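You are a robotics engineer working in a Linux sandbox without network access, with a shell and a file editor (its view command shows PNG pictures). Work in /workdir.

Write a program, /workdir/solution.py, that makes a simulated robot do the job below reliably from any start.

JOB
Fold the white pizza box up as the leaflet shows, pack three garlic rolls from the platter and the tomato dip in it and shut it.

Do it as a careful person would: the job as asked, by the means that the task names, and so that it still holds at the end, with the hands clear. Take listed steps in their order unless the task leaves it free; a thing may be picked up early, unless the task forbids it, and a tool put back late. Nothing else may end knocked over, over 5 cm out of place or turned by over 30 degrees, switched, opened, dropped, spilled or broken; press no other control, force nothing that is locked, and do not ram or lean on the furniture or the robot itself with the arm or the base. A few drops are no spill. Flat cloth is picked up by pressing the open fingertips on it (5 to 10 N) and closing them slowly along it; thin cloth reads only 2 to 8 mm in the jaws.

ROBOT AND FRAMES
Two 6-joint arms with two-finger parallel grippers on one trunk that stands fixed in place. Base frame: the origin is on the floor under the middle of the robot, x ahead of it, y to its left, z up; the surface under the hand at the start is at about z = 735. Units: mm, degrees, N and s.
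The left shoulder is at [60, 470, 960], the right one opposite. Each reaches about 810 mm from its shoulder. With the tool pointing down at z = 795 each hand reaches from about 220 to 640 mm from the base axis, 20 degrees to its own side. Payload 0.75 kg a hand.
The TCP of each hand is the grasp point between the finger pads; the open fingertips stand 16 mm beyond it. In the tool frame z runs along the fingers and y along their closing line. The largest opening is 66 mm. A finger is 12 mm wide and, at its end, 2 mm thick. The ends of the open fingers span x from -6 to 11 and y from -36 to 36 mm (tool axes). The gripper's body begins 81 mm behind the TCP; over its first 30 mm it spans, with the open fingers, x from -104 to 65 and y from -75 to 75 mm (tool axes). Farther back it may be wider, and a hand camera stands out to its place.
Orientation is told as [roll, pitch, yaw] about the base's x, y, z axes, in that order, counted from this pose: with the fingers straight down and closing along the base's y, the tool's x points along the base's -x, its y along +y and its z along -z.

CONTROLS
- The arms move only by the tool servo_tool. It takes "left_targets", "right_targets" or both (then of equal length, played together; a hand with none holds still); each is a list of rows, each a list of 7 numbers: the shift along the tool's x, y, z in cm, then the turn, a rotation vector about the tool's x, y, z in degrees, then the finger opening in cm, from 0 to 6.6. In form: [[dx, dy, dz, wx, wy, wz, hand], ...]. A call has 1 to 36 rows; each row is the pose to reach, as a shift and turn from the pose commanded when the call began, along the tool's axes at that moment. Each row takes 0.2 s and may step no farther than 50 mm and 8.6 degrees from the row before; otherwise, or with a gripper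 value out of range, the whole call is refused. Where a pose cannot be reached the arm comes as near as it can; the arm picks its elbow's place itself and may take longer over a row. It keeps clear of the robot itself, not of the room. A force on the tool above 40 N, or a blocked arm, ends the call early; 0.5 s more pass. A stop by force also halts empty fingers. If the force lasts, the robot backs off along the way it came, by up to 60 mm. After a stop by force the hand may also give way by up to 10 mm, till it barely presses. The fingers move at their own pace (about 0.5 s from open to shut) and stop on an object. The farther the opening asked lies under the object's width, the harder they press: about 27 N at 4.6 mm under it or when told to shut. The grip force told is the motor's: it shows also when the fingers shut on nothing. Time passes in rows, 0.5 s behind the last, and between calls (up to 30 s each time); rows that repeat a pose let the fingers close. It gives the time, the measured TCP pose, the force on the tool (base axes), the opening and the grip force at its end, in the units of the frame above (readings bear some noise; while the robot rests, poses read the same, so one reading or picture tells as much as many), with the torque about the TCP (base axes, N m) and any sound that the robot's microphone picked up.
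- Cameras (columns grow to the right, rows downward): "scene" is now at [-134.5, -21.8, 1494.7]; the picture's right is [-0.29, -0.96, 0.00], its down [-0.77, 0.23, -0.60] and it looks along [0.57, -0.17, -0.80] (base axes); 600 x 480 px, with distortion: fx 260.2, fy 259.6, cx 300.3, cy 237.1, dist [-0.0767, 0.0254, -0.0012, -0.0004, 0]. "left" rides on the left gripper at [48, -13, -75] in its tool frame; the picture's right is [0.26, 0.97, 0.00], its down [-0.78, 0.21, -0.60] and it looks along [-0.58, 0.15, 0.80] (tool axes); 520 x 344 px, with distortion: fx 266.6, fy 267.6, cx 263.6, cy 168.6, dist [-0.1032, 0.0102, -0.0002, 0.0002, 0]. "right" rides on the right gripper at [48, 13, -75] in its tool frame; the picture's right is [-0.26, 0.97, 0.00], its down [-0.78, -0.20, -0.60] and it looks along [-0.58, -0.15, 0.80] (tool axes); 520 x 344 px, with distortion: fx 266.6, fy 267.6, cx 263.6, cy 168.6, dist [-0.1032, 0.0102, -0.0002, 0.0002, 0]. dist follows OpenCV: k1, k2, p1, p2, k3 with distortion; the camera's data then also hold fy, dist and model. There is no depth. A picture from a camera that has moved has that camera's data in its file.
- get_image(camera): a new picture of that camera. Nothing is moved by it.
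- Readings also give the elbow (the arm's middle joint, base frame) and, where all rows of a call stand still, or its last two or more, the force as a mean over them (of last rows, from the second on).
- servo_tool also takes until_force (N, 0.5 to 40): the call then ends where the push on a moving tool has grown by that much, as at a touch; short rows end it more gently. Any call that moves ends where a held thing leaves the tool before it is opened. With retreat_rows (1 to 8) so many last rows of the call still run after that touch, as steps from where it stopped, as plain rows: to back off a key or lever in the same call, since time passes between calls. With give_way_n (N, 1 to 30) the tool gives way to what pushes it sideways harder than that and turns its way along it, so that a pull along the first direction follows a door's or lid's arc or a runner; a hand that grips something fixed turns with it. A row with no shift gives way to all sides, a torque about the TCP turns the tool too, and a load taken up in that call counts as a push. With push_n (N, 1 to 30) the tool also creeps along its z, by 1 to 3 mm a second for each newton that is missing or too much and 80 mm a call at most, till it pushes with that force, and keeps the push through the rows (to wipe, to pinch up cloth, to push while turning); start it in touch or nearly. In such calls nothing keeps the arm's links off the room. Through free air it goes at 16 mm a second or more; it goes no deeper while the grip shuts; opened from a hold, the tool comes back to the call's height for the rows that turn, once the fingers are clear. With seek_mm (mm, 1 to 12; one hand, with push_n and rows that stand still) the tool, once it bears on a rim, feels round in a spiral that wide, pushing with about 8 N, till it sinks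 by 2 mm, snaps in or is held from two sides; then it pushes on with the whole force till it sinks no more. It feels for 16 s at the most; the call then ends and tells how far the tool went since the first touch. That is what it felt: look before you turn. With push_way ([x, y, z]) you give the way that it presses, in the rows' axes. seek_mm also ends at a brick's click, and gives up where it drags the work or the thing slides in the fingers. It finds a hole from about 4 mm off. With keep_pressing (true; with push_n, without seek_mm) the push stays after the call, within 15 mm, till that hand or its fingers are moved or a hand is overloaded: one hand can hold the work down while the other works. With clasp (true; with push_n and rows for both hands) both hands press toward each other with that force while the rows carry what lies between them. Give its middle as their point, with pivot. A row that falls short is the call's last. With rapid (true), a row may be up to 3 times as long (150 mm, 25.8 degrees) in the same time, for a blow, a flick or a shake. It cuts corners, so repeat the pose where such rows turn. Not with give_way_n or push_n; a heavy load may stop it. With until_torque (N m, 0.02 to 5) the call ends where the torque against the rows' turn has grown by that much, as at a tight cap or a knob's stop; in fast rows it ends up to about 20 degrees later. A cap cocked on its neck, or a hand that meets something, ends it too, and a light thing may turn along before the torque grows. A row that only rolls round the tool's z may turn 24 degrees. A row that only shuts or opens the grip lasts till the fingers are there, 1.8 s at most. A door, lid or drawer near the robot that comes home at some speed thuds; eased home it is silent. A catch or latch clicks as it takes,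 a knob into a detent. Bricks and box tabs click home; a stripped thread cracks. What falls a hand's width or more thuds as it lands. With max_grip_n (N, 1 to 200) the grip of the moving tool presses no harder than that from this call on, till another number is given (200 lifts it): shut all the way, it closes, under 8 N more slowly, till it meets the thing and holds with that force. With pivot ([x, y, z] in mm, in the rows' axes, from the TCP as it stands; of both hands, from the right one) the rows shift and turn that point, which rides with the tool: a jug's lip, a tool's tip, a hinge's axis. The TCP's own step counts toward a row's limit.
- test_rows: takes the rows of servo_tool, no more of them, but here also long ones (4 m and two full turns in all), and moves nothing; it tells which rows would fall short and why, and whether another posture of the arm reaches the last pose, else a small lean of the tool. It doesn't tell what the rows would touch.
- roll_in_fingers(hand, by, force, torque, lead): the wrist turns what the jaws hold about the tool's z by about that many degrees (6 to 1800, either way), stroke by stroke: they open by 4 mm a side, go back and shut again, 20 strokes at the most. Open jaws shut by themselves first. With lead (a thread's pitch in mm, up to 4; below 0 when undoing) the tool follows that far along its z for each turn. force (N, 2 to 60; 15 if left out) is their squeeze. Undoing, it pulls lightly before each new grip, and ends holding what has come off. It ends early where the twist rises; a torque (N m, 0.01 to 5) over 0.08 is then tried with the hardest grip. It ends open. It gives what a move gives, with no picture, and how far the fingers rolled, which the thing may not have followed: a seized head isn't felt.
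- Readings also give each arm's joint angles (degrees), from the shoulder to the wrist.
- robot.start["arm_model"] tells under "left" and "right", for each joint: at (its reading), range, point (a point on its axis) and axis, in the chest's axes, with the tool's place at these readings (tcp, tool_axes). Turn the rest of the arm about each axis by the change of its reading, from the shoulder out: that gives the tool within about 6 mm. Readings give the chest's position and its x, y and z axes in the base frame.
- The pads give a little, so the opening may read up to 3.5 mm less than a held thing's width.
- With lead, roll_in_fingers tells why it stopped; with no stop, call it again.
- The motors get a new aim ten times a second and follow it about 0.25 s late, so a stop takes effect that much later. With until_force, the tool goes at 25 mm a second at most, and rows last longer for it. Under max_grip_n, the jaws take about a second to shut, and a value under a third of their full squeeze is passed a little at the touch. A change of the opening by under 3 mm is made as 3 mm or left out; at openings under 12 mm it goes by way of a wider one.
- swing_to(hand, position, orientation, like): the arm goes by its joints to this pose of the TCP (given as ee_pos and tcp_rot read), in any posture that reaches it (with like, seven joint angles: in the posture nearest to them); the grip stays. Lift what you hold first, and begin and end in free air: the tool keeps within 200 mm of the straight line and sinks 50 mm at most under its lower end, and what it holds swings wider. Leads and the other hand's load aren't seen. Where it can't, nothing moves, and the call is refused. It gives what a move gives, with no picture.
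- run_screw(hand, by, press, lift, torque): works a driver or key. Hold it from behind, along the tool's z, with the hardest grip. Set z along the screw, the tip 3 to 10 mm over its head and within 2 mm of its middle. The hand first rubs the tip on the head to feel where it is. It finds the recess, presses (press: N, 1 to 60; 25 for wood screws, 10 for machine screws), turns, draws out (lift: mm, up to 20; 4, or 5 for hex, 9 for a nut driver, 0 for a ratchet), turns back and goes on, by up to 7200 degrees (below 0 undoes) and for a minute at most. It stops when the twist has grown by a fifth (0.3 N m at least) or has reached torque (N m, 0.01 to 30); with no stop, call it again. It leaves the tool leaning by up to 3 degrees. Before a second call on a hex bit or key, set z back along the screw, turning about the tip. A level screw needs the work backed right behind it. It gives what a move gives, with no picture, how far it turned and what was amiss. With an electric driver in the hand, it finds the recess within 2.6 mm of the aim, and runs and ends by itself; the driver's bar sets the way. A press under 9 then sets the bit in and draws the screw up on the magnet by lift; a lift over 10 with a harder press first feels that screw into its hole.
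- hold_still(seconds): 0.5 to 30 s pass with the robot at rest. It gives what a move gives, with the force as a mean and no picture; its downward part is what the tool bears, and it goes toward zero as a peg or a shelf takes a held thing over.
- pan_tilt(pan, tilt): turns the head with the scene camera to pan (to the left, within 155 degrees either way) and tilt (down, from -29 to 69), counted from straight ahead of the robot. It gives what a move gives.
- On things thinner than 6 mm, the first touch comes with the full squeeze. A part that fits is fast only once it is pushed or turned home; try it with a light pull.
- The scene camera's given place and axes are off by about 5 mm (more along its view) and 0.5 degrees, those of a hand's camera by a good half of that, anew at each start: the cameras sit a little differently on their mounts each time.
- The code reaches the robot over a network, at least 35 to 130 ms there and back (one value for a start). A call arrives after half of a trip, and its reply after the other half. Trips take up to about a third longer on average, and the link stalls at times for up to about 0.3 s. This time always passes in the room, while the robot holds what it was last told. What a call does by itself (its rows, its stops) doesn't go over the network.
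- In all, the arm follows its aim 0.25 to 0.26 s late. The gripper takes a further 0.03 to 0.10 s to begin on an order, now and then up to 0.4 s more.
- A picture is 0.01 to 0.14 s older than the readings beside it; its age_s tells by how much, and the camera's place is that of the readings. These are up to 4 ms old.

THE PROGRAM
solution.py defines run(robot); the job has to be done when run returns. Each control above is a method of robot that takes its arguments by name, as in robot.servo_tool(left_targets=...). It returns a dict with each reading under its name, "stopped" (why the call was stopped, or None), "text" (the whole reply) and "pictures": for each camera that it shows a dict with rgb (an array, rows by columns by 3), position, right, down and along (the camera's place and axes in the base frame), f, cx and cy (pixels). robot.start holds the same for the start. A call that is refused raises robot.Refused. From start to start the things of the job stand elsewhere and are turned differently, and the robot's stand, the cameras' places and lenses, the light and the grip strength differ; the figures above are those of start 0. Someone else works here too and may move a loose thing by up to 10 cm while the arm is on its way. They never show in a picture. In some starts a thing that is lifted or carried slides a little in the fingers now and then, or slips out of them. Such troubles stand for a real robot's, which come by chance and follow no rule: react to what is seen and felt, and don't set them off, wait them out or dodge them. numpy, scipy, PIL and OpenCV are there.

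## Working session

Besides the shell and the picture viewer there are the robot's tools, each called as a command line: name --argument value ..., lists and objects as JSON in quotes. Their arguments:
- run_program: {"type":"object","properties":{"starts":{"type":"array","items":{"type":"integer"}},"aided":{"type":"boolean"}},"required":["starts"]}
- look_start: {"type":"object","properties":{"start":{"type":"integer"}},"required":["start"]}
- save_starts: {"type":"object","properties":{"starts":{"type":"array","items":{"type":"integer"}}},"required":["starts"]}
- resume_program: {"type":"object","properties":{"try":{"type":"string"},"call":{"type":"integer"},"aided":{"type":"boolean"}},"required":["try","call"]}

Start 0 reads:
time: 0.0
left_ee_pos: [286.7, 36.3, 1046.5]
left_tcp_rot: [1.2, 0.6, -0.3]
left_force: [0.4, 0.3, 0.6]
left_wrist_torque: [-0.05, -0.01, 0.02]
left_gripper_width: 66.0
left_grip_force: 0.0
left_joint angles: [62.4, 29.3, 0.0, 50.3, 0.0, 101.7, 62.0]
left_elbow: [151.8, 294.1, 1192.0]
right_ee_pos: [390.2, -362.4, 1043.6]
right_tcp_rot: [-0.3, 1.0, 0.1]
right_force: [0.8, -0.7, 1.4]
right_wrist_torque: [0.03, -0.03, 0.02]
right_gripper_width: 66.0
right_grip_force: 0.1
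right_joint angles: [18.1, -1.4, 0.0, 94.9, 0.0, 87.7, 17.9]
right_elbow: [108.7, -454.0, 1261.0]
chest position: [0.1, 0.0, 960.0]
chest axes: [[1.0, -0.0004, 0.0], [0.0004, 1.0, 0.0], [0.0, 0.0, 1.0]]
head pan, tilt: [-16.8, 53.5]
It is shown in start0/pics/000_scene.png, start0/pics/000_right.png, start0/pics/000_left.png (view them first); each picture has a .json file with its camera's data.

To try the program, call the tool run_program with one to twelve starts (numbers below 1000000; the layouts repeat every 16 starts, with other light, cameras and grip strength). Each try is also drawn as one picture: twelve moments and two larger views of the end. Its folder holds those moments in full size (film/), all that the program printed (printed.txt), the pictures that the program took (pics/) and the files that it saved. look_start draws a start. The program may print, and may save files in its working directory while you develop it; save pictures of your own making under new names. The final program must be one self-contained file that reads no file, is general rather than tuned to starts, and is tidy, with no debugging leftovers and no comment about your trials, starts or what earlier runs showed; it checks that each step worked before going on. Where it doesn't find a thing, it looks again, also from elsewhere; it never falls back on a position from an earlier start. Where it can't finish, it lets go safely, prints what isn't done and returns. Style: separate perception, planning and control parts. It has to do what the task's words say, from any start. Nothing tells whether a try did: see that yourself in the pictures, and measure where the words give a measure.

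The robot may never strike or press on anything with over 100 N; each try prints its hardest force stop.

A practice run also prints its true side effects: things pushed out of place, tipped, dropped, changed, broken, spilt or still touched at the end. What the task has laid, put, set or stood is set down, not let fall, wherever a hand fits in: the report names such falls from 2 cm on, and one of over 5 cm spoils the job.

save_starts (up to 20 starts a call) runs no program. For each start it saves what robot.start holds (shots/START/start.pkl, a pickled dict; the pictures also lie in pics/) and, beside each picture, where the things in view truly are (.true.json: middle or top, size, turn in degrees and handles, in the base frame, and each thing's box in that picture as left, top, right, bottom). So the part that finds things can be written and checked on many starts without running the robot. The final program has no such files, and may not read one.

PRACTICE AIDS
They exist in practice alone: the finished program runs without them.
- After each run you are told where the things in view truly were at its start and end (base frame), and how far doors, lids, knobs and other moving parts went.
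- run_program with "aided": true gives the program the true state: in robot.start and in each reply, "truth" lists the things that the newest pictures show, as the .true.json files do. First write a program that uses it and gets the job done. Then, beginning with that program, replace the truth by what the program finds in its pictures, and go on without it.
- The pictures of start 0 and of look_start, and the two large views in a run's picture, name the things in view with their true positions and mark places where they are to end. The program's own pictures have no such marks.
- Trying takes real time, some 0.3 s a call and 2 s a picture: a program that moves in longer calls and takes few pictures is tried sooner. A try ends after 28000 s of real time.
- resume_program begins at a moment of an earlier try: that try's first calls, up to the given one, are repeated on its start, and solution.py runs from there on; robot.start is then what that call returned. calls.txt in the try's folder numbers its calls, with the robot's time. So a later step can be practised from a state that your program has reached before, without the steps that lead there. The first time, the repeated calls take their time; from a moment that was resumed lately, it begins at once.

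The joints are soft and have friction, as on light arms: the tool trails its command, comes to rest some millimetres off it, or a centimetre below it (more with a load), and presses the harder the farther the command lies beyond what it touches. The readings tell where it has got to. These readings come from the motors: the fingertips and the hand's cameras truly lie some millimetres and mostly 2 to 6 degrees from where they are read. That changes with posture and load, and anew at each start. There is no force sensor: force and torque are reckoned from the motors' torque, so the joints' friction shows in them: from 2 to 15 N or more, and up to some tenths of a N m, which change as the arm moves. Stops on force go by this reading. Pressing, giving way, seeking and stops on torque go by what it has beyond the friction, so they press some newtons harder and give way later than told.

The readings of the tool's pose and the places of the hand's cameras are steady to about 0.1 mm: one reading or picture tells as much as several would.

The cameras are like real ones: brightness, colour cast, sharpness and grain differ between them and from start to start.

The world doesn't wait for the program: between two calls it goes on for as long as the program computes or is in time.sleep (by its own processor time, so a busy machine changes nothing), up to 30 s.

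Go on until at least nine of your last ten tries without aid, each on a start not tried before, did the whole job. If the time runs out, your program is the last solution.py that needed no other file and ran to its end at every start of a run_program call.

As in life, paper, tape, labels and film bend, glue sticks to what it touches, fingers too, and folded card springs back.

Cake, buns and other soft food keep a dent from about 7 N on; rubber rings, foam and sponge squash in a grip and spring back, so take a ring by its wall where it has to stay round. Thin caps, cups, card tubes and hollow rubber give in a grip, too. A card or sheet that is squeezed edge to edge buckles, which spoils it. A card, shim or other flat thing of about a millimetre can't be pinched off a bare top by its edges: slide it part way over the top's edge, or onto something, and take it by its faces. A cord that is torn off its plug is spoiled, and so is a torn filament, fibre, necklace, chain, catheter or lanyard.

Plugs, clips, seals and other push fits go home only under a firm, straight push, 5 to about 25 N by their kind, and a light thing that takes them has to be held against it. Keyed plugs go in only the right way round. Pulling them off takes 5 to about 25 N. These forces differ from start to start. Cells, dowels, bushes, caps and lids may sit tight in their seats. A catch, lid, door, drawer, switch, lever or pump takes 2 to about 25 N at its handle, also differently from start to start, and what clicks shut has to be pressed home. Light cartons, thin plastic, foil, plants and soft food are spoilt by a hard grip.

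```bash
cd /workdir; ls -laR . | head -50; cat start0/pics/*.json; nproc; free -g; python3 -c "import cv2, scipy, numpy; print(cv2.__version__, scipy.__version__, numpy.__version__)"; pip list 2>/dev/null
```

```text
.:
total 16
drwxr-xr-x  4 agent agent 4096 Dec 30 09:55 .
drwxr-xr-x 22 root  root  4096 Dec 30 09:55 ..
drwxr-xr-x  2 agent agent 4096 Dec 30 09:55 pics
drwxr-xr-x  3 agent agent 4096 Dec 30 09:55 start0

./pics:
total 8
drwxr-xr-x 2 agent agent 4096 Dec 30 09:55 .
drwxr-xr-x 4 agent agent 4096 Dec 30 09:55 ..

./start0:
total 12
drwxr-xr-x 3 agent agent 4096 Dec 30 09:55 .
drwxr-xr-x 4 agent agent 4096 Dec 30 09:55 ..
drwxr-xr-x 2 agent agent 4096 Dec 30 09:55 pics

./start0/pics:
total 896
drwxr-xr-x 2 agent agent   4096 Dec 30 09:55 .
drwxr-xr-x 3 agent agent   4096 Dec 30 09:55 ..
-rw-r--r-- 1 agent agent    274 Jan  1  1970 000_left.json
-rw-r--r-- 1 agent agent 229174 Jan  1  1970 000_left.png
-rw-r--r-- 1 agent agent    278 Jan  1  1970 000_right.json
-rw-r--r-- 1 agent agent 266096 Jan  1  1970 000_right.png
-rw-r--r-- 1 agent agent    276 Jan  1  1970 000_scene.json
-rw-r--r-- 1 agent agent 400664 Jan  1  1970 000_scene.png
{"position": [237.7, 21.7, 1121.5], "right": [-0.2522, 0.9675, 0.0222], "down": [0.7836, 0.1907, 0.5913], "along": [0.5678, 0.1665, -0.8062], "f": 266.6, "cx": 263.6, "cy": 168.6, "fy": 267.6, "dist": [-0.1032, 0.0102, -0.0002, 0.0002, 0], "model": "radial", "age_s": 0.023}{"position": [344.0, -349.6, 1119.3], "right": [0.2523, 0.9676, -0.0107], "down": [0.7873, -0.1988, 0.5835], "along": [0.5626, -0.1557, -0.8119], "f": 266.6, "cx": 263.6, "cy": 168.6, "fy": 267.6, "dist": [-0.1032, 0.0102, -0.0002, 0.0002, 0], "model": "radial", "age_s": 0.041}{"position": [-134.5, -21.8, 1494.7], "right": [-0.2887, -0.9574, 0.0], "down": [-0.7693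, 0.2319, -0.5953], "along": [0.57, -0.1718, -0.8035], "f": 260.2, "cx": 300.3, "cy": 237.1, "fy": 259.6, "dist": [-0.0767, 0.0254, -0.0012, -0.0004, 0], "model": "radial", "age_s": 0.028}2
               total        used        free      shared  buff/cache   available
Mem:               3           0           3           0           0           3
Swap:              0           0           0
4.12.0 1.16.1 2.3.5
```

View /workdir/start0/pics/000_scene.png

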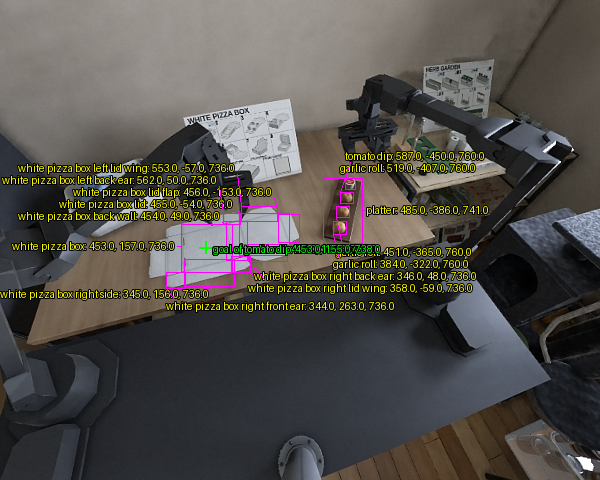

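View /workdir/start0/pics/000_right.png

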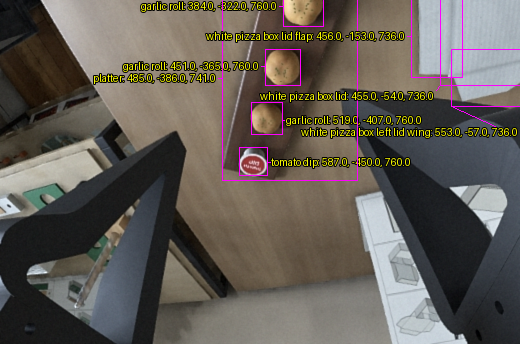

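View /workdir/start0/pics/000_left.png

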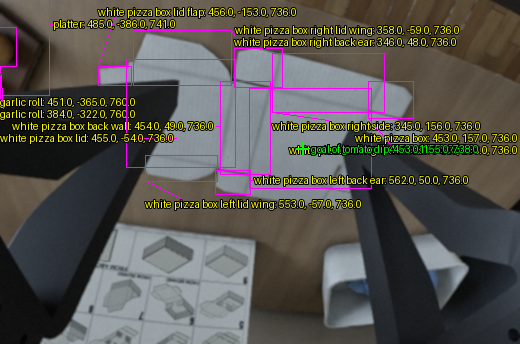

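save_starts --starts '[0,1,2,3,4,5,6,7,8,9,10,11,12,13,14,15]'

```text
shots/0: start.pkl, pics/000_scene.true.json, pics/000_right.true.json, pics/000_left.true.json
shots/1: start.pkl, pics/000_scene.true.json, pics/000_right.true.json, pics/000_left.true.json
shots/2: start.pkl, pics/000_scene.true.json, pics/000_right.true.json, pics/000_left.true.json
shots/3: start.pkl, pics/000_scene.true.json, pics/000_right.true.json, pics/000_left.true.json
shots/4: start.pkl, pics/000_scene.true.json, pics/000_right.true.json, pics/000_left.true.json
shots/5: start.pkl, pics/000_scene.true.json, pics/000_right.true.json, pics/000_left.true.json
shots/6: start.pkl, pics/000_scene.true.json, pics/000_right.true.json, pics/000_left.true.json
shots/7: start.pkl, pics/000_scene.true.json, pics/000_right.true.json, pics/000_left.true.json
shots/8: start.pkl, pics/000_scene.true.json, pics/000_right.true.json, pics/000_left.true.json
shots/9: start.pkl, pics/000_scene.true.json, pics/000_right.true.json, pics/000_left.true.json
shots/10: start.pkl, pics/000_scene.true.json, pics/000_right.true.json, pics/000_left.true.json
shots/11: start.pkl, pics/000_scene.true.json, pics/000_right.true.json, pics/000_left.true.json
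shots/12: start.pkl, pics/000_scene.true.json, pics/000_right.true.json, pics/000_left.true.json
shots/13: start.pkl, pics/000_scene.true.json, pics/000_right.true.json, pics/000_left.true.json
shots/14: start.pkl, pics/000_scene.true.json, pics/000_right.true.json, pics/000_left.true.json
shots/15: start.pkl, pics/000_scene.true.json, pics/000_right.true.json, pics/000_left.true.json
```

```bash
cd /workdir; ls shots/0 shots/0/pics; cat shots/0/pics/000_scene.true.json; echo; python3 -c "
import pickle
d=pickle.load(open('shots/0/start.pkl','rb'))
for k,v in d.items():
    if k=='pictures':
        for c,p in v.items(): print(c,{a:(b if a!='rgb' else b.shape) for a,b in p.items()})
    else: print(k,':',v)
"
```

```text
shots/0:
pics
start.pkl

shots/0/pics:
000_left.json
000_left.png
000_left.true.json
000_right.json
000_right.png
000_right.true.json
000_scene.json
000_scene.png
000_scene.true.json
{"time_s": 0.0, "things": [{"name": "white pizza box", "centre": [453.0, 157.0, 736.0], "size": [163.0, 163.0, 3.0], "yaw": -179.0, "tilt": 0, "foot_top_z": [735.0, 738.0], "box": [181, 224, 232, 272]}, {"name": "garlic roll", "centre": [451.0, -365.0, 760.0], "size": [48.0, 47.0, 27.0], "yaw": -172.0, "tilt": 0, "foot_top_z": [747.0, 774.0], "box": [336, 206, 349, 217]}, {"name": "white pizza box inside", "top": [453.0, 155.0, 738.0], "size": [136.0, 126.0], "yaw": -179.0}, {"name": "garlic roll", "centre": [519.0, -407.0, 760.0], "size": [48.0, 47.0, 27.0], "yaw": -132.0, "tilt": 0, "foot_top_z": [747.0, 774.0], "box": [340, 192, 353, 203]}, {"name": "garlic roll", "centre": [384.0, -322.0, 760.0], "size": [48.0, 47.0, 27.0], "yaw": 148.0, "tilt": 0, "foot_top_z": [747.0, 774.0], "box": [333, 221, 346, 234]}, {"name": "tomato dip", "centre": [587.0, -450.0, 760.0], "size":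 [45.0, 45.0, 26.0], "yaw": -122.0, "tilt": 0, "foot_top_z": [747.0, 773.0], "box": [345, 178, 355, 189]}, {"name": "white pizza box right back ear", "centre": [346.0, 48.0, 736.0], "handles": [[351.0, 26.0, 736.0]], "moves": "turns", "axis": [-1.0, -0.01, 0.0], "pivot": [345.0, 78.0, 736.0], "now": 0.0, "shut_open": [90.0, 0.0], "box": [231, 256, 250, 272]}, {"name": "platter", "centre": [485.0, -386.0, 741.0], "size": [100.0, 330.0, 12.0], "yaw": -122.0, "tilt": 0, "foot_top_z": [735.0, 747.0], "box": [323, 178, 362, 243]}, {"name": "white pizza box right lid wing", "centre": [358.0, -59.0, 736.0], "handles": [[342.0, -71.0, 736.0]], "moves": "turns", "axis": [-0.01, 1.0, 0.0], "pivot": [378.0, -55.0, 736.0], "now": 0.0, "shut_open": [90.0, 0.0], "box": [248, 244, 287, 261]}, {"name": "white pizza box right side", "centre": [345.0, 156.0, 736.0], "moves": "turns", "axis": [-0.01, 1.0, 0.0], "pivot": [372.0, 156.0, 736.0], "now": -0.0, "shut_open": [90.0, 0.0], "box": [184, 259, 234, 286]}, {"name": "white pizza box back wall", "centre": [454.0, 49.0, 736.0], "moves": "turns", "axis": [-1.0, -0.01, 0.0], "pivot": [454.0, 75.0, 736.0], "now": -0.0, "shut_open": [90.0, 0.0], "box": [226, 221, 247, 260]}, {"name": "white pizza box lid", "centre": [455.0, -54.0, 736.0], "moves": "turns", "axis": [-1.0, -0.01, 0.0], "pivot": [455.0, 22.0, 736.0], "now": 0.0, "shut_open": [90.0, 0.0], "box": [239, 213, 289, 255]}, {"name": "white pizza box lid flap", "centre": [456.0, -153.0, 736.0], "handles": [[456.0, -168.0, 736.0]], "moves": "turns", "axis": [-1.0, -0.01, 0.0], "pivot": [456.0, -131.0, 736.0], "now": 0.0, "shut_open": [90.0, 0.0], "box": [278, 214, 299, 242]}, {"name": "white pizza box right front ear", "centre": [344.0, 263.0, 736.0], "handles": [[348.0, 286.0, 736.0]],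 "moves": "turns", "axis": [1.0, 0.01, 0.0], "pivot": [344.0, 234.0, 736.0], "now": -0.0, "shut_open": [90.0, 0.0], "box": [166, 272, 185, 288]}, {"name": "white pizza box left back ear", "centre": [562.0, 50.0, 736.0], "handles": [[552.0, 28.0, 736.0]], "moves": "turns", "axis": [-1.0, -0.01, 0.0], "pivot": [563.0, 80.0, 736.0], "now": 0.0, "shut_open": [90.0, 0.0], "box": [223, 213, 240, 224]}, {"name": "white pizza box left lid wing", "centre": [553.0, -57.0, 736.0], "handles": [[570.0, -69.0, 736.0]], "moves": "turns", "axis": [0.01, -1.0, 0.0], "pivot": [532.0, -54.0, 736.0], "now": 0.0, "shut_open": [90.0, 0.0], "box": [241, 206, 277, 221]}]}
stopped : None
text : time: 0.0
left_ee_pos: [286.7, 36.3, 1046.5]
left_tcp_rot: [1.2, 0.6, -0.3]
left_force: [0.4, 0.3, 0.6]
left_wrist_torque: [-0.05, -0.01, 0.02]
left_gripper_width: 66.0
left_grip_force: 0.0
left_joint angles: [62.4, 29.3, 0.0, 50.3, 0.0, 101.7, 62.0]
left_elbow: [151.8, 294.1, 1192.0]
right_ee_pos: [390.2, -362.4, 1043.6]
right_tcp_rot: [-0.3, 1.0, 0.1]
right_force: [0.8, -0.7, 1.4]
right_wrist_torque: [0.03, -0.03, 0.02]
right_gripper_width: 66.0
right_grip_force: 0.1
right_joint angles: [18.1, -1.4, 0.0, 94.9, 0.0, 87.7, 17.9]
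right_elbow: [108.7, -454.0, 1261.0]
chest position: [0.1, 0.0, 960.0]
chest axes: [[1.0, -0.0004, 0.0], [0.0004, 1.0, 0.0], [0.0, 0.0, 1.0]]
head pan, tilt: [-16.8, 53.5]
time : 0.0
left_ee_pos : [286.7, 36.3, 1046.5]
left_tcp_rot : [1.2, 0.6, -0.3]
left_force : [0.4, 0.3, 0.6]
left_wrist_torque : [-0.05, -0.01, 0.02]
left_gripper_width : 66.0
left_grip_force : 0.0
left_joint angles : [62.4, 29.3, 0.0, 50.3, 0.0, 101.7, 62.0]
left_elbow : [151.8, 294.1, 1192.0]
right_ee_pos : [390.2, -362.4, 1043.6]
right_tcp_rot : [-0.3, 1.0, 0.1]
right_force : [0.8, -0.7, 1.4]
right_wrist_torque : [0.03, -0.03, 0.02]
right_gripper_width : 66.0
right_grip_force : 0.1
right_joint angles : [18.1, -1.4, 0.0, 94.9, 0.0, 87.7, 17.9]
right_elbow : [108.7, -454.0, 1261.0]
chest position : [0.1, 0.0, 960.0]
chest axes : [[1.0, -0.0004, 0.0], [0.0004, 1.0, 0.0], [0.0, 0.0, 1.0]]
head pan, tilt : [-16.8, 53.5]
scene {'position': array([-134.5,  -21.8, 1494.7]), 'right': array([-0.2887, -0.9574,  0.    ]), 'down': array([-0.7693,  0.2319, -0.5953]), 'along': array([ 0.57  , -0.1718, -0.8035]), 'f': 260.2, 'cx': 300.3, 'cy': 237.1, 'fy': 259.6, 'dist': array([-0.0767,  0.0254, -0.0012, -0.0004,  0.    ]), 'model': 'radial', 'age_s': 0.028, 'rgb': (480, 600, 3)}
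right {'position': array([ 344. , -349.6, 1119.3]), 'right': array([ 0.2523,  0.9676, -0.0107]), 'down': array([ 0.7873, -0.1988,  0.5835]), 'along': array([ 0.5626, -0.1557, -0.8119]), 'f': 266.6, 'cx': 263.6, 'cy': 168.6, 'fy': 267.6, 'dist': array([-0.1032,  0.0102, -0.0002,  0.0002,  0.    ]), 'model': 'radial', 'age_s': 0.041, 'rgb': (344, 520, 3)}
left {'position': array([ 237.7,   21.7, 1121.5]), 'right': array([-0.2522,  0.9675,  0.0222]), 'down': array([0.7836, 0.1907, 0.5913]), 'along': array([ 0.5678,  0.1665, -0.8062]), 'f': 266.6, 'cx': 263.6, 'cy': 168.6, 'fy': 267.6, 'dist': array([-0.1032,  0.0102, -0.0002,  0.0002,  0.    ]), 'model': 'radial', 'age_s': 0.023, 'rgb': (344, 520, 3)}
arm_model : {'left': {'at': [62.39, 29.33, 0.01, 50.33, 0.05, 101.69, 62.03], 'range': [[-175.0, 175.0], [-104.0, 70.0], [0.0, 0.0], [2.0, 178.0], [-175.0, 175.0], [-105.0, 126.0], [-175.0, 175.0]], 'point': [[60.0, 470.0, -48.1], [60.0, 470.0, 0.0], [60.0, 470.0, 0.0], [152.2, 293.8, 232.4], [243.3, 119.4, 268.3], [288.9, 32.2, 286.2], [287.7, 34.4, 181.5]], 'axis': [[0.0, 0.0, -1.0], [0.8862, 0.4634, 0.0], [0.0, 0.0, 0.0], [0.8862, 0.4634, 0.0], [-0.4559, 0.8718, -0.1795], [0.8862, 0.4632, -0.0008], [0.0117, -0.0205, 0.9997]], 'slides': [False, False, False, False, False, False, False], 'tcp': [286.7, 36.3, 86.5], 'tool_axes': [[-0.9999, 0.0056, 0.011], [0.0058, 0.9998, 0.0204], [-0.0109, 0.0205, -0.9997]]}, 'right': {'at': [18.06, -1.42, 0.0, 94.88, 0.0, 87.66, 17.89], 'range': [[-175.0, 175.0], [-104.0, 70.0], [0.0, 0.0], [2.0, 178.0], [-175.0, 175.0], [-105.0, 126.0], [-175.0, 175.0]], 'point': [[60.0, -470.0, -48.0], [60.0, -470.0, 0.0], [60.0, -470.0, 0.0], [109.5, -453.8, 301.4], [299.3, -392.0, 289.3], [394.2, -361.0, 283.3], [392.3, -361.6, 178.6]], 'axis': [[0.0, 0.0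, 1.0], [-0.31, 0.9507, 0.0], [0.0, 0.0, 0.0], [-0.31, 0.9507, 0.0], [0.949, 0.3095, -0.0604], [-0.31, 0.9507, 0.0001], [-0.0187, -0.006, -0.9998]], 'slides': [False, False, False, False, False, False, False], 'tcp': [390.6, -362.2, 83.6], 'tool_axes': [[-0.9998, -0.0021, 0.0179], [-0.0022, 1.0, -0.006], [-0.0179, -0.006, -0.9998]]}}
```

```bash
cd /workdir; mkdir -p tmp; python3 -c "
import pickle, numpy as np, cv2
from PIL import Image
ims=[]
for s in range(16):
    d=pickle.load(open(f'shots/{s}/start.pkl','rb'))
    ims.append(d['pictures']['scene']['rgb'])
for k in range(4):
    m=np.vstack([np.hstack(ims[4*k:4*k+2]),np.hstack(ims[4*k+2:4*k+4])])
    Image.fromarray(m).resize((1800,1440),Image.LANCZOS).save(f'tmp/m{k}.png')
"
```

```text
(no output)
```

View /workdir/tmp/m0.png

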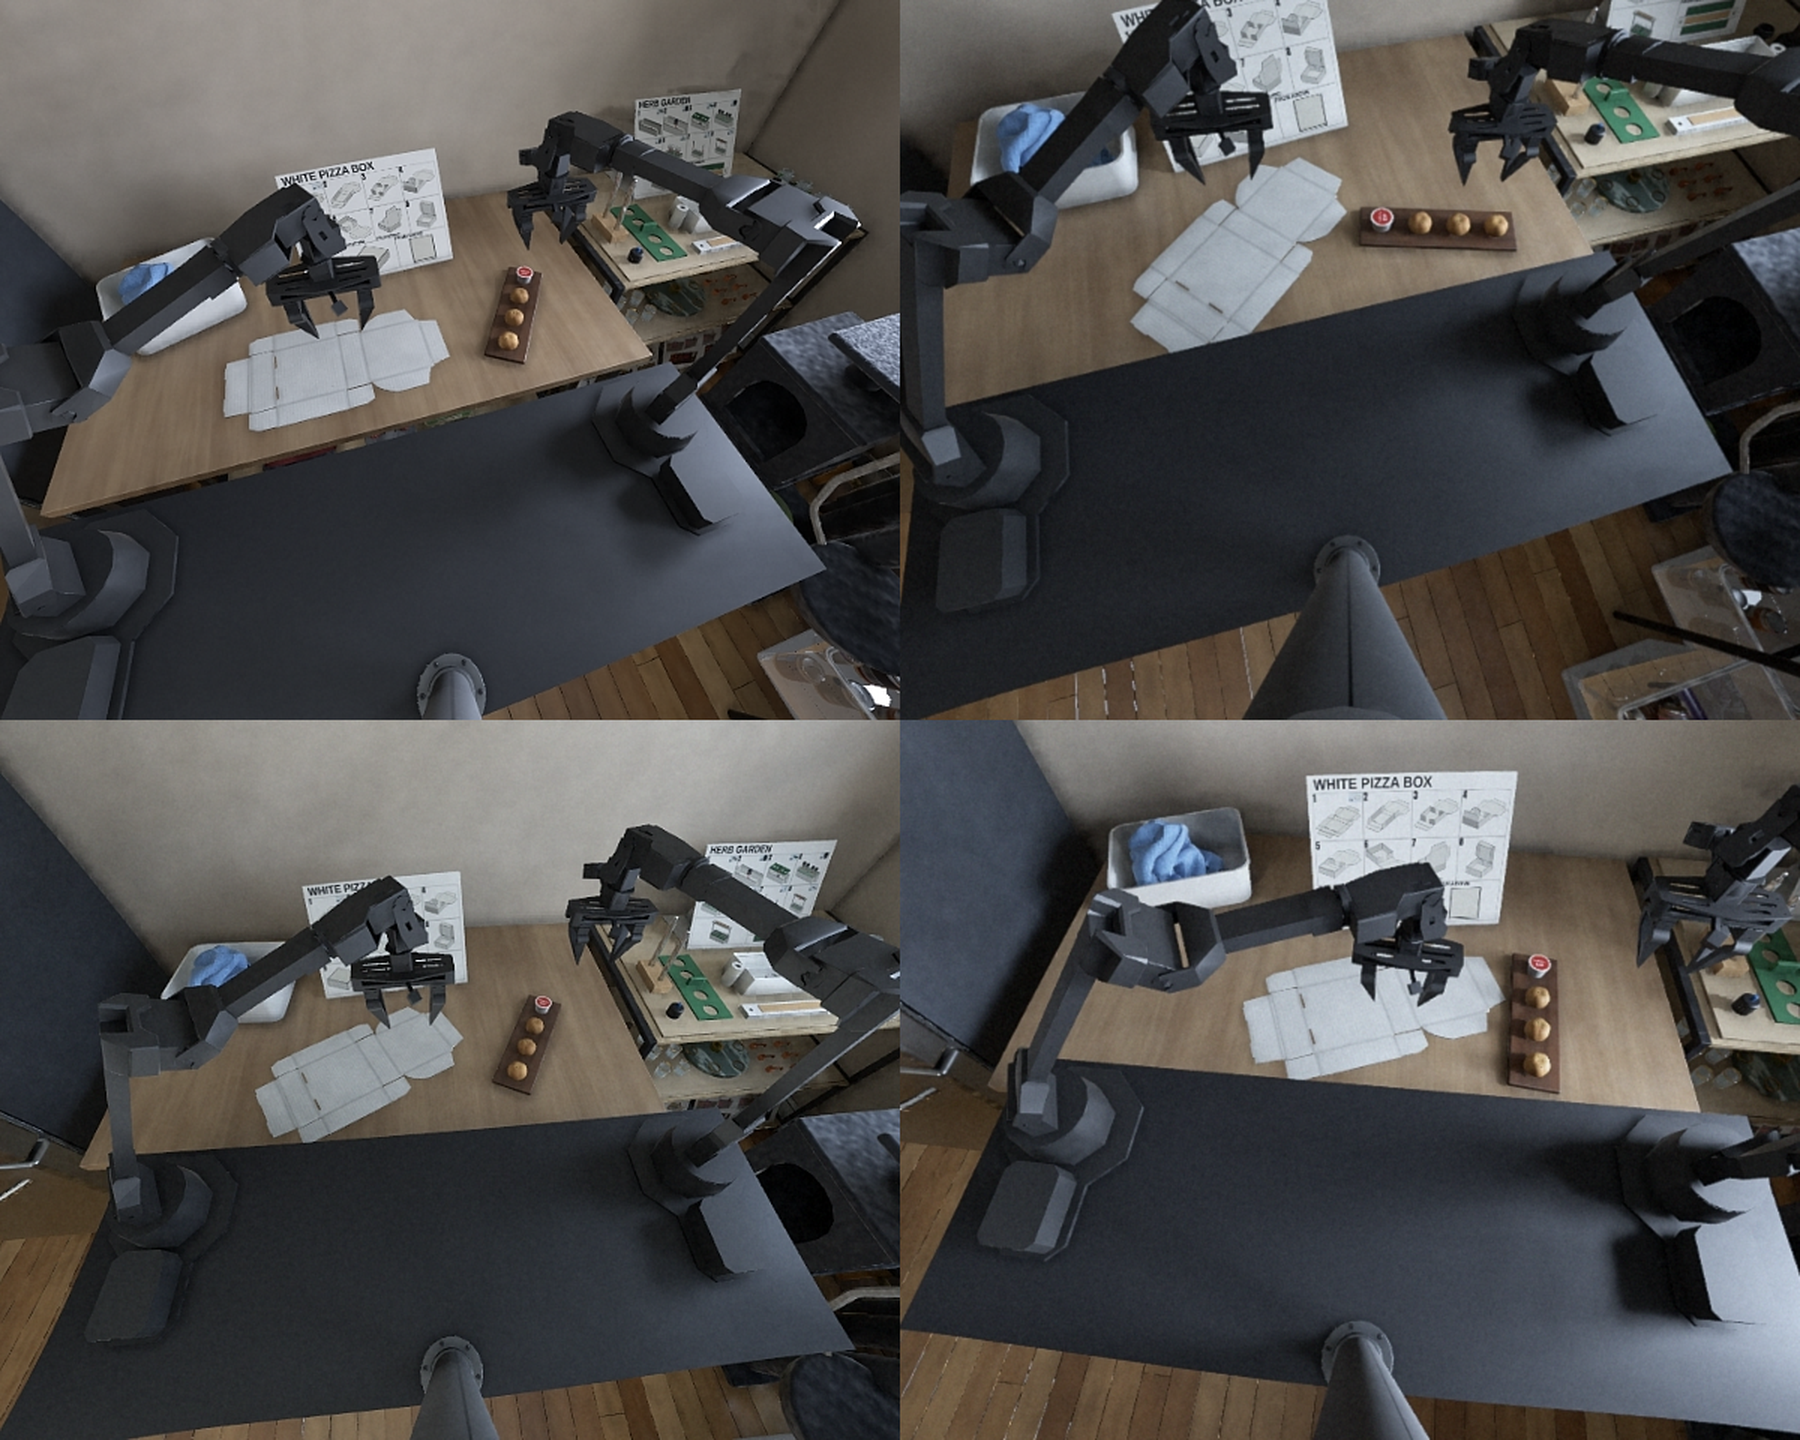

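```bash
cd /workdir; python3 -c "
import pickle, numpy as np, cv2, json
from PIL import Image
ims=[]
for s in range(16):
    d=pickle.load(open(f'shots/{s}/start.pkl','rb'))
    ims.append(d['pictures']['scene']['rgb'][:330])
    T={}
    for c in ['scene','left','right']:
        for t in json.load(open(f'shots/{s}/pics/000_{c}.true.json'))['things']:
            T[(t['name'],tuple(t.get('centre',t.get('top',[]))))]=t
    print(s,d['left_ee_pos'],d['right_ee_pos'],d['head pan, tilt'],d['chest position'], d['pictures']['scene']['position'])
    for (n,c),t in T.items():
        if n in('white pizza box','platter','garlic roll','tomato dip') or not n.startswith('white'): print('    ',n,c,t.get('size'),t.get('yaw'))
m=np.vstack([np.hstack(ims[4+3*k:7+3*k]) for k in range(4)])
Image.fromarray(m).save('tmp/m1.png')
"
```

```text
0 [286.7, 36.3, 1046.5] [390.2, -362.4, 1043.6] [-16.8, 53.5] [0.1, 0.0, 960.0] [-134.5  -21.8 1494.7]
     white pizza box (453.0, 157.0, 736.0) [163.0, 163.0, 3.0] -179.0
     garlic roll (451.0, -365.0, 760.0) [48.0, 47.0, 27.0] -172.0
     garlic roll (519.0, -407.0, 760.0) [48.0, 47.0, 27.0] -132.0
     garlic roll (384.0, -322.0, 760.0) [48.0, 47.0, 27.0] 148.0
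     tomato dip (587.0, -450.0, 760.0) [45.0, 45.0, 26.0] -122.0
     platter (485.0, -386.0, 741.0) [100.0, 330.0, 12.0] -122.0
1 [351.5, 26.5, 1011.8] [298.1, -362.9, 963.0] [-15.0, 68.1] [0.1, -0.0, 959.9] [-150.8  -15.1 1477.6]
     white pizza box (381.0, 103.0, 736.0) [163.0, 163.0, 3.0] -139.0
     garlic roll (332.0, -466.0, 760.0) [48.0, 47.0, 27.0] -107.0
     garlic roll (354.0, -389.0, 760.0) [48.0, 47.0, 27.0] -67.0
     garlic roll (377.0, -312.0, 760.0) [48.0, 47.0, 27.0] -27.0
     tomato dip (400.0, -236.0, 760.0) [45.0, 45.0, 26.0] -17.0
     platter (366.0, -351.0, 741.0) [100.0, 330.0, 12.0] -17.0
2 [287.7, 23.9, 1049.2] [404.8, -328.0, 1060.9] [-5.3, 55.6] [-0.1, -0.1, 959.9] [-133.9   -6.8 1491.9]
     white pizza box (396.0, 226.0, 736.0) [163.0, 163.0, 3.0] -153.0
     garlic roll (433.0, -252.0, 760.0) [48.0, 47.0, 27.0] -168.0
     garlic roll (362.0, -215.0, 760.0) [48.0, 47.0, 27.0] 152.0
     garlic roll (503.0, -290.0, 760.0) [48.0, 47.0, 27.0] -128.0
     tomato dip (574.0, -328.0, 760.0) [45.0, 45.0, 26.0] -118.0
     platter (468.0, -271.0, 741.0) [100.0, 330.0, 12.0] -118.0
3 [286.1, -20.7, 936.8] [292.9, -367.0, 1050.1] [5.5, 61.9] [0.0, 0.0, 960.0] [-141.2    6.3 1484.3]
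     white pizza box (389.0, 80.0, 736.0) [163.0, 163.0, 3.0] -159.0
     garlic roll (288.0, -295.0, 760.0) [48.0, 47.0, 27.0] 174.0
     garlic roll (447.0, -312.0, 760.0) [48.0, 47.0, 27.0] -106.0
     garlic roll (368.0, -303.0, 760.0) [48.0, 47.0, 27.0] -146.0
     tomato dip (527.0, -320.0, 760.0) [45.0, 45.0, 26.0] -96.0
4 [350.7, 30.7, 987.7] [353.1, -272.7, 1034.3] [8.7, 61.7] [-0.1, 0.2, 960.1] [-141.4   10.1 1484.4]
     white pizza box (407.0, 173.0, 736.0) [163.0, 163.0, 3.0] -178.0
     garlic roll (378.0, -264.0, 760.0) [48.0, 47.0, 27.0] -163.0
     garlic roll (452.0, -295.0, 760.0) [48.0, 47.0, 27.0] -123.0
     garlic roll (305.0, -233.0, 760.0) [48.0, 47.0, 27.0] 157.0
     tomato dip (525.0, -326.0, 760.0) [45.0, 45.0, 26.0] -113.0
     platter (415.0, -280.0, 741.0) [100.0, 330.0, 12.0] -113.0
5 [286.2, 37.4, 1057.3] [341.0, -288.8, 976.9] [-14.5, 54.1] [0.0, 0.0, 960.1] [-134.3  -18.8 1493.9]
     white pizza box (343.0, 92.0, 736.0) [163.0, 163.0, 3.0] -132.0
     garlic roll (454.0, -260.0, 760.0) [48.0, 47.0, 27.0] 86.0
     garlic roll (534.0, -252.0, 760.0) [48.0, 47.0, 27.0] 46.0
     garlic roll (614.0, -244.0, 760.0) [48.0, 47.0, 27.0] 6.0
     tomato dip (375.0, -268.0, 760.0) [45.0, 45.0, 26.0] 96.0
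     platter (494.0, -256.0, 741.0) [100.0, 330.0, 12.0] 96.0
6 [325.1, 140.0, 1002.9] [388.0, -151.1, 962.0] [1.7, 53.1] [0.1, -0.0, 960.0] [-130.9    2.3 1495.2]
     white pizza box (467.0, 313.0, 736.0) [163.0, 163.0, 3.0] 179.0
     garlic roll (483.0, -247.0, 760.0) [48.0, 47.0, 27.0] 83.0
     garlic roll (563.0, -243.0, 760.0) [48.0, 47.0, 27.0] 43.0
     garlic roll (643.0, -238.0, 760.0) [48.0, 47.0, 27.0] 3.0
     tomato dip (403.0, -251.0, 760.0) [45.0, 45.0, 26.0] 93.0
     platter (523.0, -245.0, 741.0) [100.0, 330.0, 12.0] 93.0
7 [351.8, 24.9, 978.1] [363.0, -312.9, 1062.7] [-3.9, 62.9] [0.0, -0.1, 960.0] [-142.3   -4.4 1483.1]
     white pizza box (381.0, 132.0, 736.0) [163.0, 163.0, 3.0] -147.0
     garlic roll (330.0, -322.0, 760.0) [48.0, 47.0, 27.0] -156.0
     garlic roll (476.0, -259.0, 760.0) [48.0, 47.0, 27.0] -76.0
     garlic roll (403.0, -290.0, 760.0) [48.0, 47.0, 27.0] -116.0
     tomato dip (550.0, -227.0, 760.0) [45.0, 45.0, 26.0] -66.0
8 [288.0, -7.6, 985.4] [440.1, -389.0, 1020.1] [4.5, 51.6] [-0.2, 0.0, 959.9] [-129.6    6.1 1497.3]
     white pizza box (354.0, 118.0, 736.0) [163.0, 163.0, 3.0] -152.0
     garlic roll (572.0, -283.0, 760.0) [48.0, 47.0, 27.0] 12.0
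     garlic roll (493.0, -300.0, 760.0) [48.0, 47.0, 27.0] 52.0
     garlic roll (415.0, -317.0, 760.0) [48.0, 47.0, 27.0] 92.0
     tomato dip (337.0, -335.0, 760.0) [45.0, 45.0, 26.0] 102.0
     platter (454.0, -309.0, 741.0) [100.0, 330.0, 12.0] 102.0
9 [345.0, 70.8, 973.4] [283.8, -755.9, 1057.2] [-4.3, 47.5] [-0.1, 0.3, 959.9] [-125.5   -6.  1502.9]
     white pizza box (423.0, 272.0, 736.0) [163.0, 163.0, 3.0] -169.0
     garlic roll (513.0, -250.0, 760.0) [48.0, 47.0, 27.0] -149.0
     garlic roll (434.0, -237.0, 760.0) [48.0, 47.0, 27.0] 171.0
     garlic roll (592.0, -263.0, 760.0) [48.0, 47.0, 27.0] -109.0
     tomato dip (671.0, -275.0, 760.0) [45.0, 45.0, 26.0] -99.0
10 [287.4, -24.1, 984.6] [310.5, -341.2, 1029.7] [-18.1, 47.0] [0.1, 0.1, 960.1] [-129.   -25.6 1503.6]
     white pizza box (342.0, 153.0, 736.0) [163.0, 163.0, 3.0] -148.0
     garlic roll (376.0, -377.0, 760.0) [48.0, 47.0, 27.0] -8.0
     garlic roll (430.0, -437.0, 760.0) [48.0, 47.0, 27.0] -48.0
     garlic roll (323.0, -317.0, 760.0) [48.0, 47.0, 27.0] 32.0
     tomato dip (270.0, -258.0, 760.0) [45.0, 45.0, 26.0] 42.0
     platter (350.0, -347.0, 741.0) [100.0, 330.0, 12.0] 42.0
11 [348.8, 55.7, 1031.9] [439.4, -352.4, 1024.5] [-0.4, 55.2] [-0.0, 0.0, 959.9] [-1.3310e+02 -4.0000e-01  1.4924e+03]
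     white pizza box (448.0, 200.0, 736.0) [163.0, 163.0, 3.0] -179.0
     garlic roll (572.0, -366.0, 760.0) [48.0, 47.0, 27.0] -126.0
     garlic roll (649.0, -346.0, 760.0) [48.0, 47.0, 27.0] -86.0
     garlic roll (494.0, -385.0, 760.0) [48.0, 47.0, 27.0] -166.0
     tomato dip (727.0, -327.0, 760.0) [45.0, 45.0, 26.0] -76.0
     platter (610.0, -356.0, 741.0) [100.0, 330.0, 12.0] -76.0
12 [351.7, 31.9, 1016.7] [378.4, -326.4, 1028.4] [-13.1, 51.5] [-0.1, 0.3, 960.2] [-131.2  -17.5 1497.4]
     white pizza box (378.0, 162.0, 736.0) [163.0, 163.0, 3.0] -165.0
     garlic roll (408.0, -287.0, 760.0) [48.0, 47.0, 27.0] 72.0
     garlic roll (475.0, -244.0, 760.0) [48.0, 47.0, 27.0] 32.0
     garlic roll (340.0, -329.0, 760.0) [48.0, 47.0, 27.0] 112.0
     tomato dip (272.0, -372.0, 760.0) [45.0, 45.0, 26.0] 122.0
     platter (374.0, -308.0, 741.0) [100.0, 330.0, 12.0] 122.0
13 [389.1, 150.5, 962.8] [354.3, -221.8, 1064.3] [9.6, 61.2] [0.1, -0.0, 959.9] [-140.9   11.3 1485. ]
     white pizza box (411.0, 253.0, 736.0) [163.0, 163.0, 3.0] -149.0
     garlic roll (561.0, -308.0, 760.0) [48.0, 47.0, 27.0] 132.0
     garlic roll (660.0, -182.0, 760.0) [48.0, 47.0, 27.0] 52.0
     garlic roll (611.0, -245.0, 760.0) [48.0, 47.0, 27.0] 92.0
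     tomato dip (512.0, -371.0, 760.0) [45.0, 45.0, 26.0] 142.0
14 [348.9, 51.4, 968.2] [439.7, -341.1, 980.2] [0.2, 52.5] [-0.0, 0.0, 960.0] [-1.3020e+02  3.0000e-01  1.4961e+03]
     white pizza box (452.0, 166.0, 736.0) [163.0, 163.0, 3.0] -168.0
     garlic roll (445.0, -219.0, 760.0) [48.0, 47.0, 27.0] 65.0
     garlic roll (412.0, -291.0, 760.0) [48.0, 47.0, 27.0] 105.0
     garlic roll (378.0, -364.0, 760.0) [48.0, 47.0, 27.0] 145.0
     tomato dip (345.0, -436.0, 760.0) [45.0, 45.0, 26.0] 155.0
     platter (395.0, -327.0, 741.0) [100.0, 330.0, 12.0] 155.0
15 [346.3, 67.9, 987.3] [385.4, -235.8, 1015.7] [7.8, 56.4] [0.1, 0.0, 960.0] [-135.1    9.8 1490.9]
     white pizza box (356.0, 196.0, 736.0) [163.0, 163.0, 3.0] -158.0
     garlic roll (658.0, -260.0, 760.0) [48.0, 47.0, 27.0] 1.0
     garlic roll (498.0, -263.0, 760.0) [48.0, 47.0, 27.0] 81.0
     garlic roll (578.0, -262.0, 760.0) [48.0, 47.0, 27.0] 41.0
     tomato dip (418.0, -265.0, 760.0) [45.0, 45.0, 26.0] 91.0
     platter (538.0, -262.0, 741.0) [100.0, 330.0, 12.0] 91.0
```

View /workdir/tmp/m1.png

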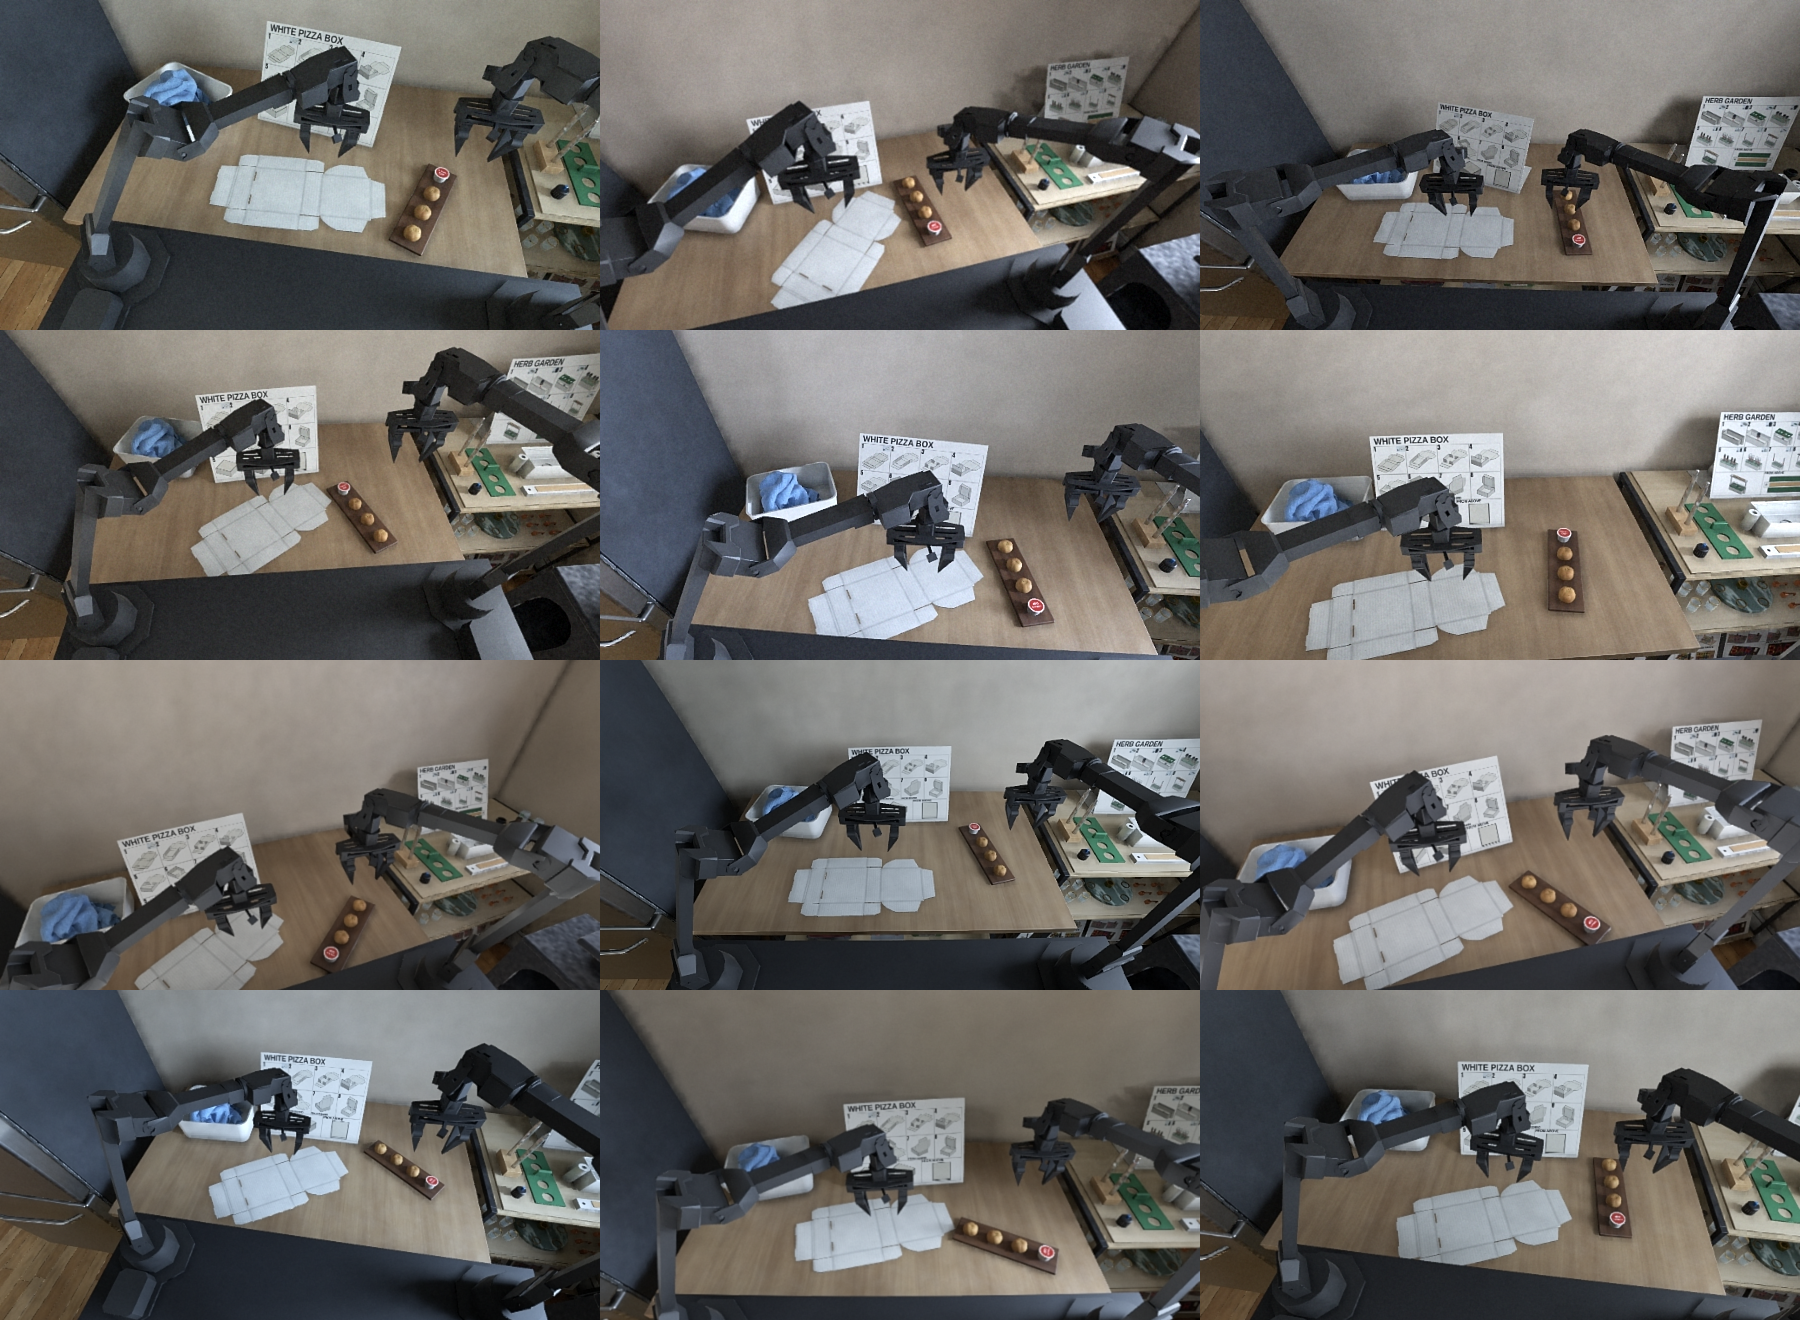

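```bash
cd /workdir; python3 -c "
import json, numpy as np, collections
P=collections.defaultdict(list)
for s in range(16):
    T={}
    for c in ['scene','left','right']:
        for t in json.load(open(f'shots/{s}/pics/000_{c}.true.json'))['things']:
            T[t['name']]=t
    b=T['white pizza box']; c=np.array(b['centre']); a=np.radians(b['yaw'])
    R=np.array([[np.cos(a),-np.sin(a),0],[np.sin(a),np.cos(a),0],[0,0,1]])
    for n,t in T.items():
        if n.startswith('white') and 'pivot' in t:
            P[n].append(np.r_[R.T@(np.array(t['centre'])-c),R.T@(np.array(t['pivot'])-c),R.T@np.array(t['axis']),(R.T@(np.array(t['handles'][0])-c) if 'handles' in t else [0,0,0]),t['shut_open'],t['now']])
        elif n.startswith('white') and s==0: print(t)
np.set_printoptions(precision=1,suppress=True,linewidth=200)
for n,v in sorted(P.items()): print(n,len(v),np.mean(v,0))
"
```

```text
{'name': 'white pizza box', 'centre': [453.0, 157.0, 736.0], 'size': [163.0, 163.0, 3.0], 'yaw': -179.0, 'tilt': 0, 'foot_top_z': [735.0, 738.0]}
{'name': 'white pizza box inside', 'top': [453.0, 155.0, 738.0], 'size': [136.0, 126.0], 'yaw': -179.0}
white pizza box back wall 16 [  0.3 108.4   0.    0.1  81.5   0.    1.   -0.    0.    0.    0.    0.   90.    0.    0. ]
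white pizza box front wall 7 [  -0.2 -107.9    0.    -0.2  -81.2    0.    -1.     0.     0.     0.     0.     0.    90.     0.     0. ]
white pizza box inner wall 1 [  -0.3 -167.1    0.     0.4 -140.9    0.    -1.     0.     0.     0.2 -185.5    0.    90.     0.     0. ]
white pizza box left back ear 14 [-107.8  107.8    0.  -108.7   78.3    0.     1.    -0.     0.   -97.3  130.4    0.    90.     0.     0. ]
white pizza box left lid wing 10 [ -97.1  214.7    0.   -76.4  211.4    0.     0.     1.     0.  -113.4  227.3    0.    90.     0.     0. ]
white pizza box left side 10 [-108.3    0.3    0.   -81.5    0.3    0.     0.     1.     0.     0.     0.     0.    90.     0.     0. ]
white pizza box lid 16 [  0.4 211.3   0.    0.3 134.5   0.    1.   -0.    0.    0.    0.    0.   90.    0.    0. ]
white pizza box lid flap 10 [  1.  309.5   0.    0.6 287.6   0.    1.   -0.    0.    0.8 324.5   0.   90.    0.    0. ]
white pizza box right back ear 16 [108.1 107.3   0.  108.9  78.    0.    1.   -0.    0.  103.9 129.9   0.   90.    0.    0. ]
white pizza box right front ear 12 [ 107.6 -107.7    0.   108.4  -78.5    0.    -1.     0.     0.   103.3 -130.5    0.    90.     0.     0. ]
white pizza box right lid wing 16 [ 97.9 214.6   0.   77.5 211.2   0.   -0.   -1.    0.  114.4 226.8   0.   90.    0.    0. ]
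white pizza box right side 16 [108.2  -0.2   0.   81.4  -0.2   0.   -0.   -1.    0.    0.    0.    0.   90.    0.    0. ]
white pizza box wall top 4 [  -0.2 -138.     0.    -0.3 -134.1    0.    -1.     0.     0.     0.     0.     0.    90.     0.     0. ]
```

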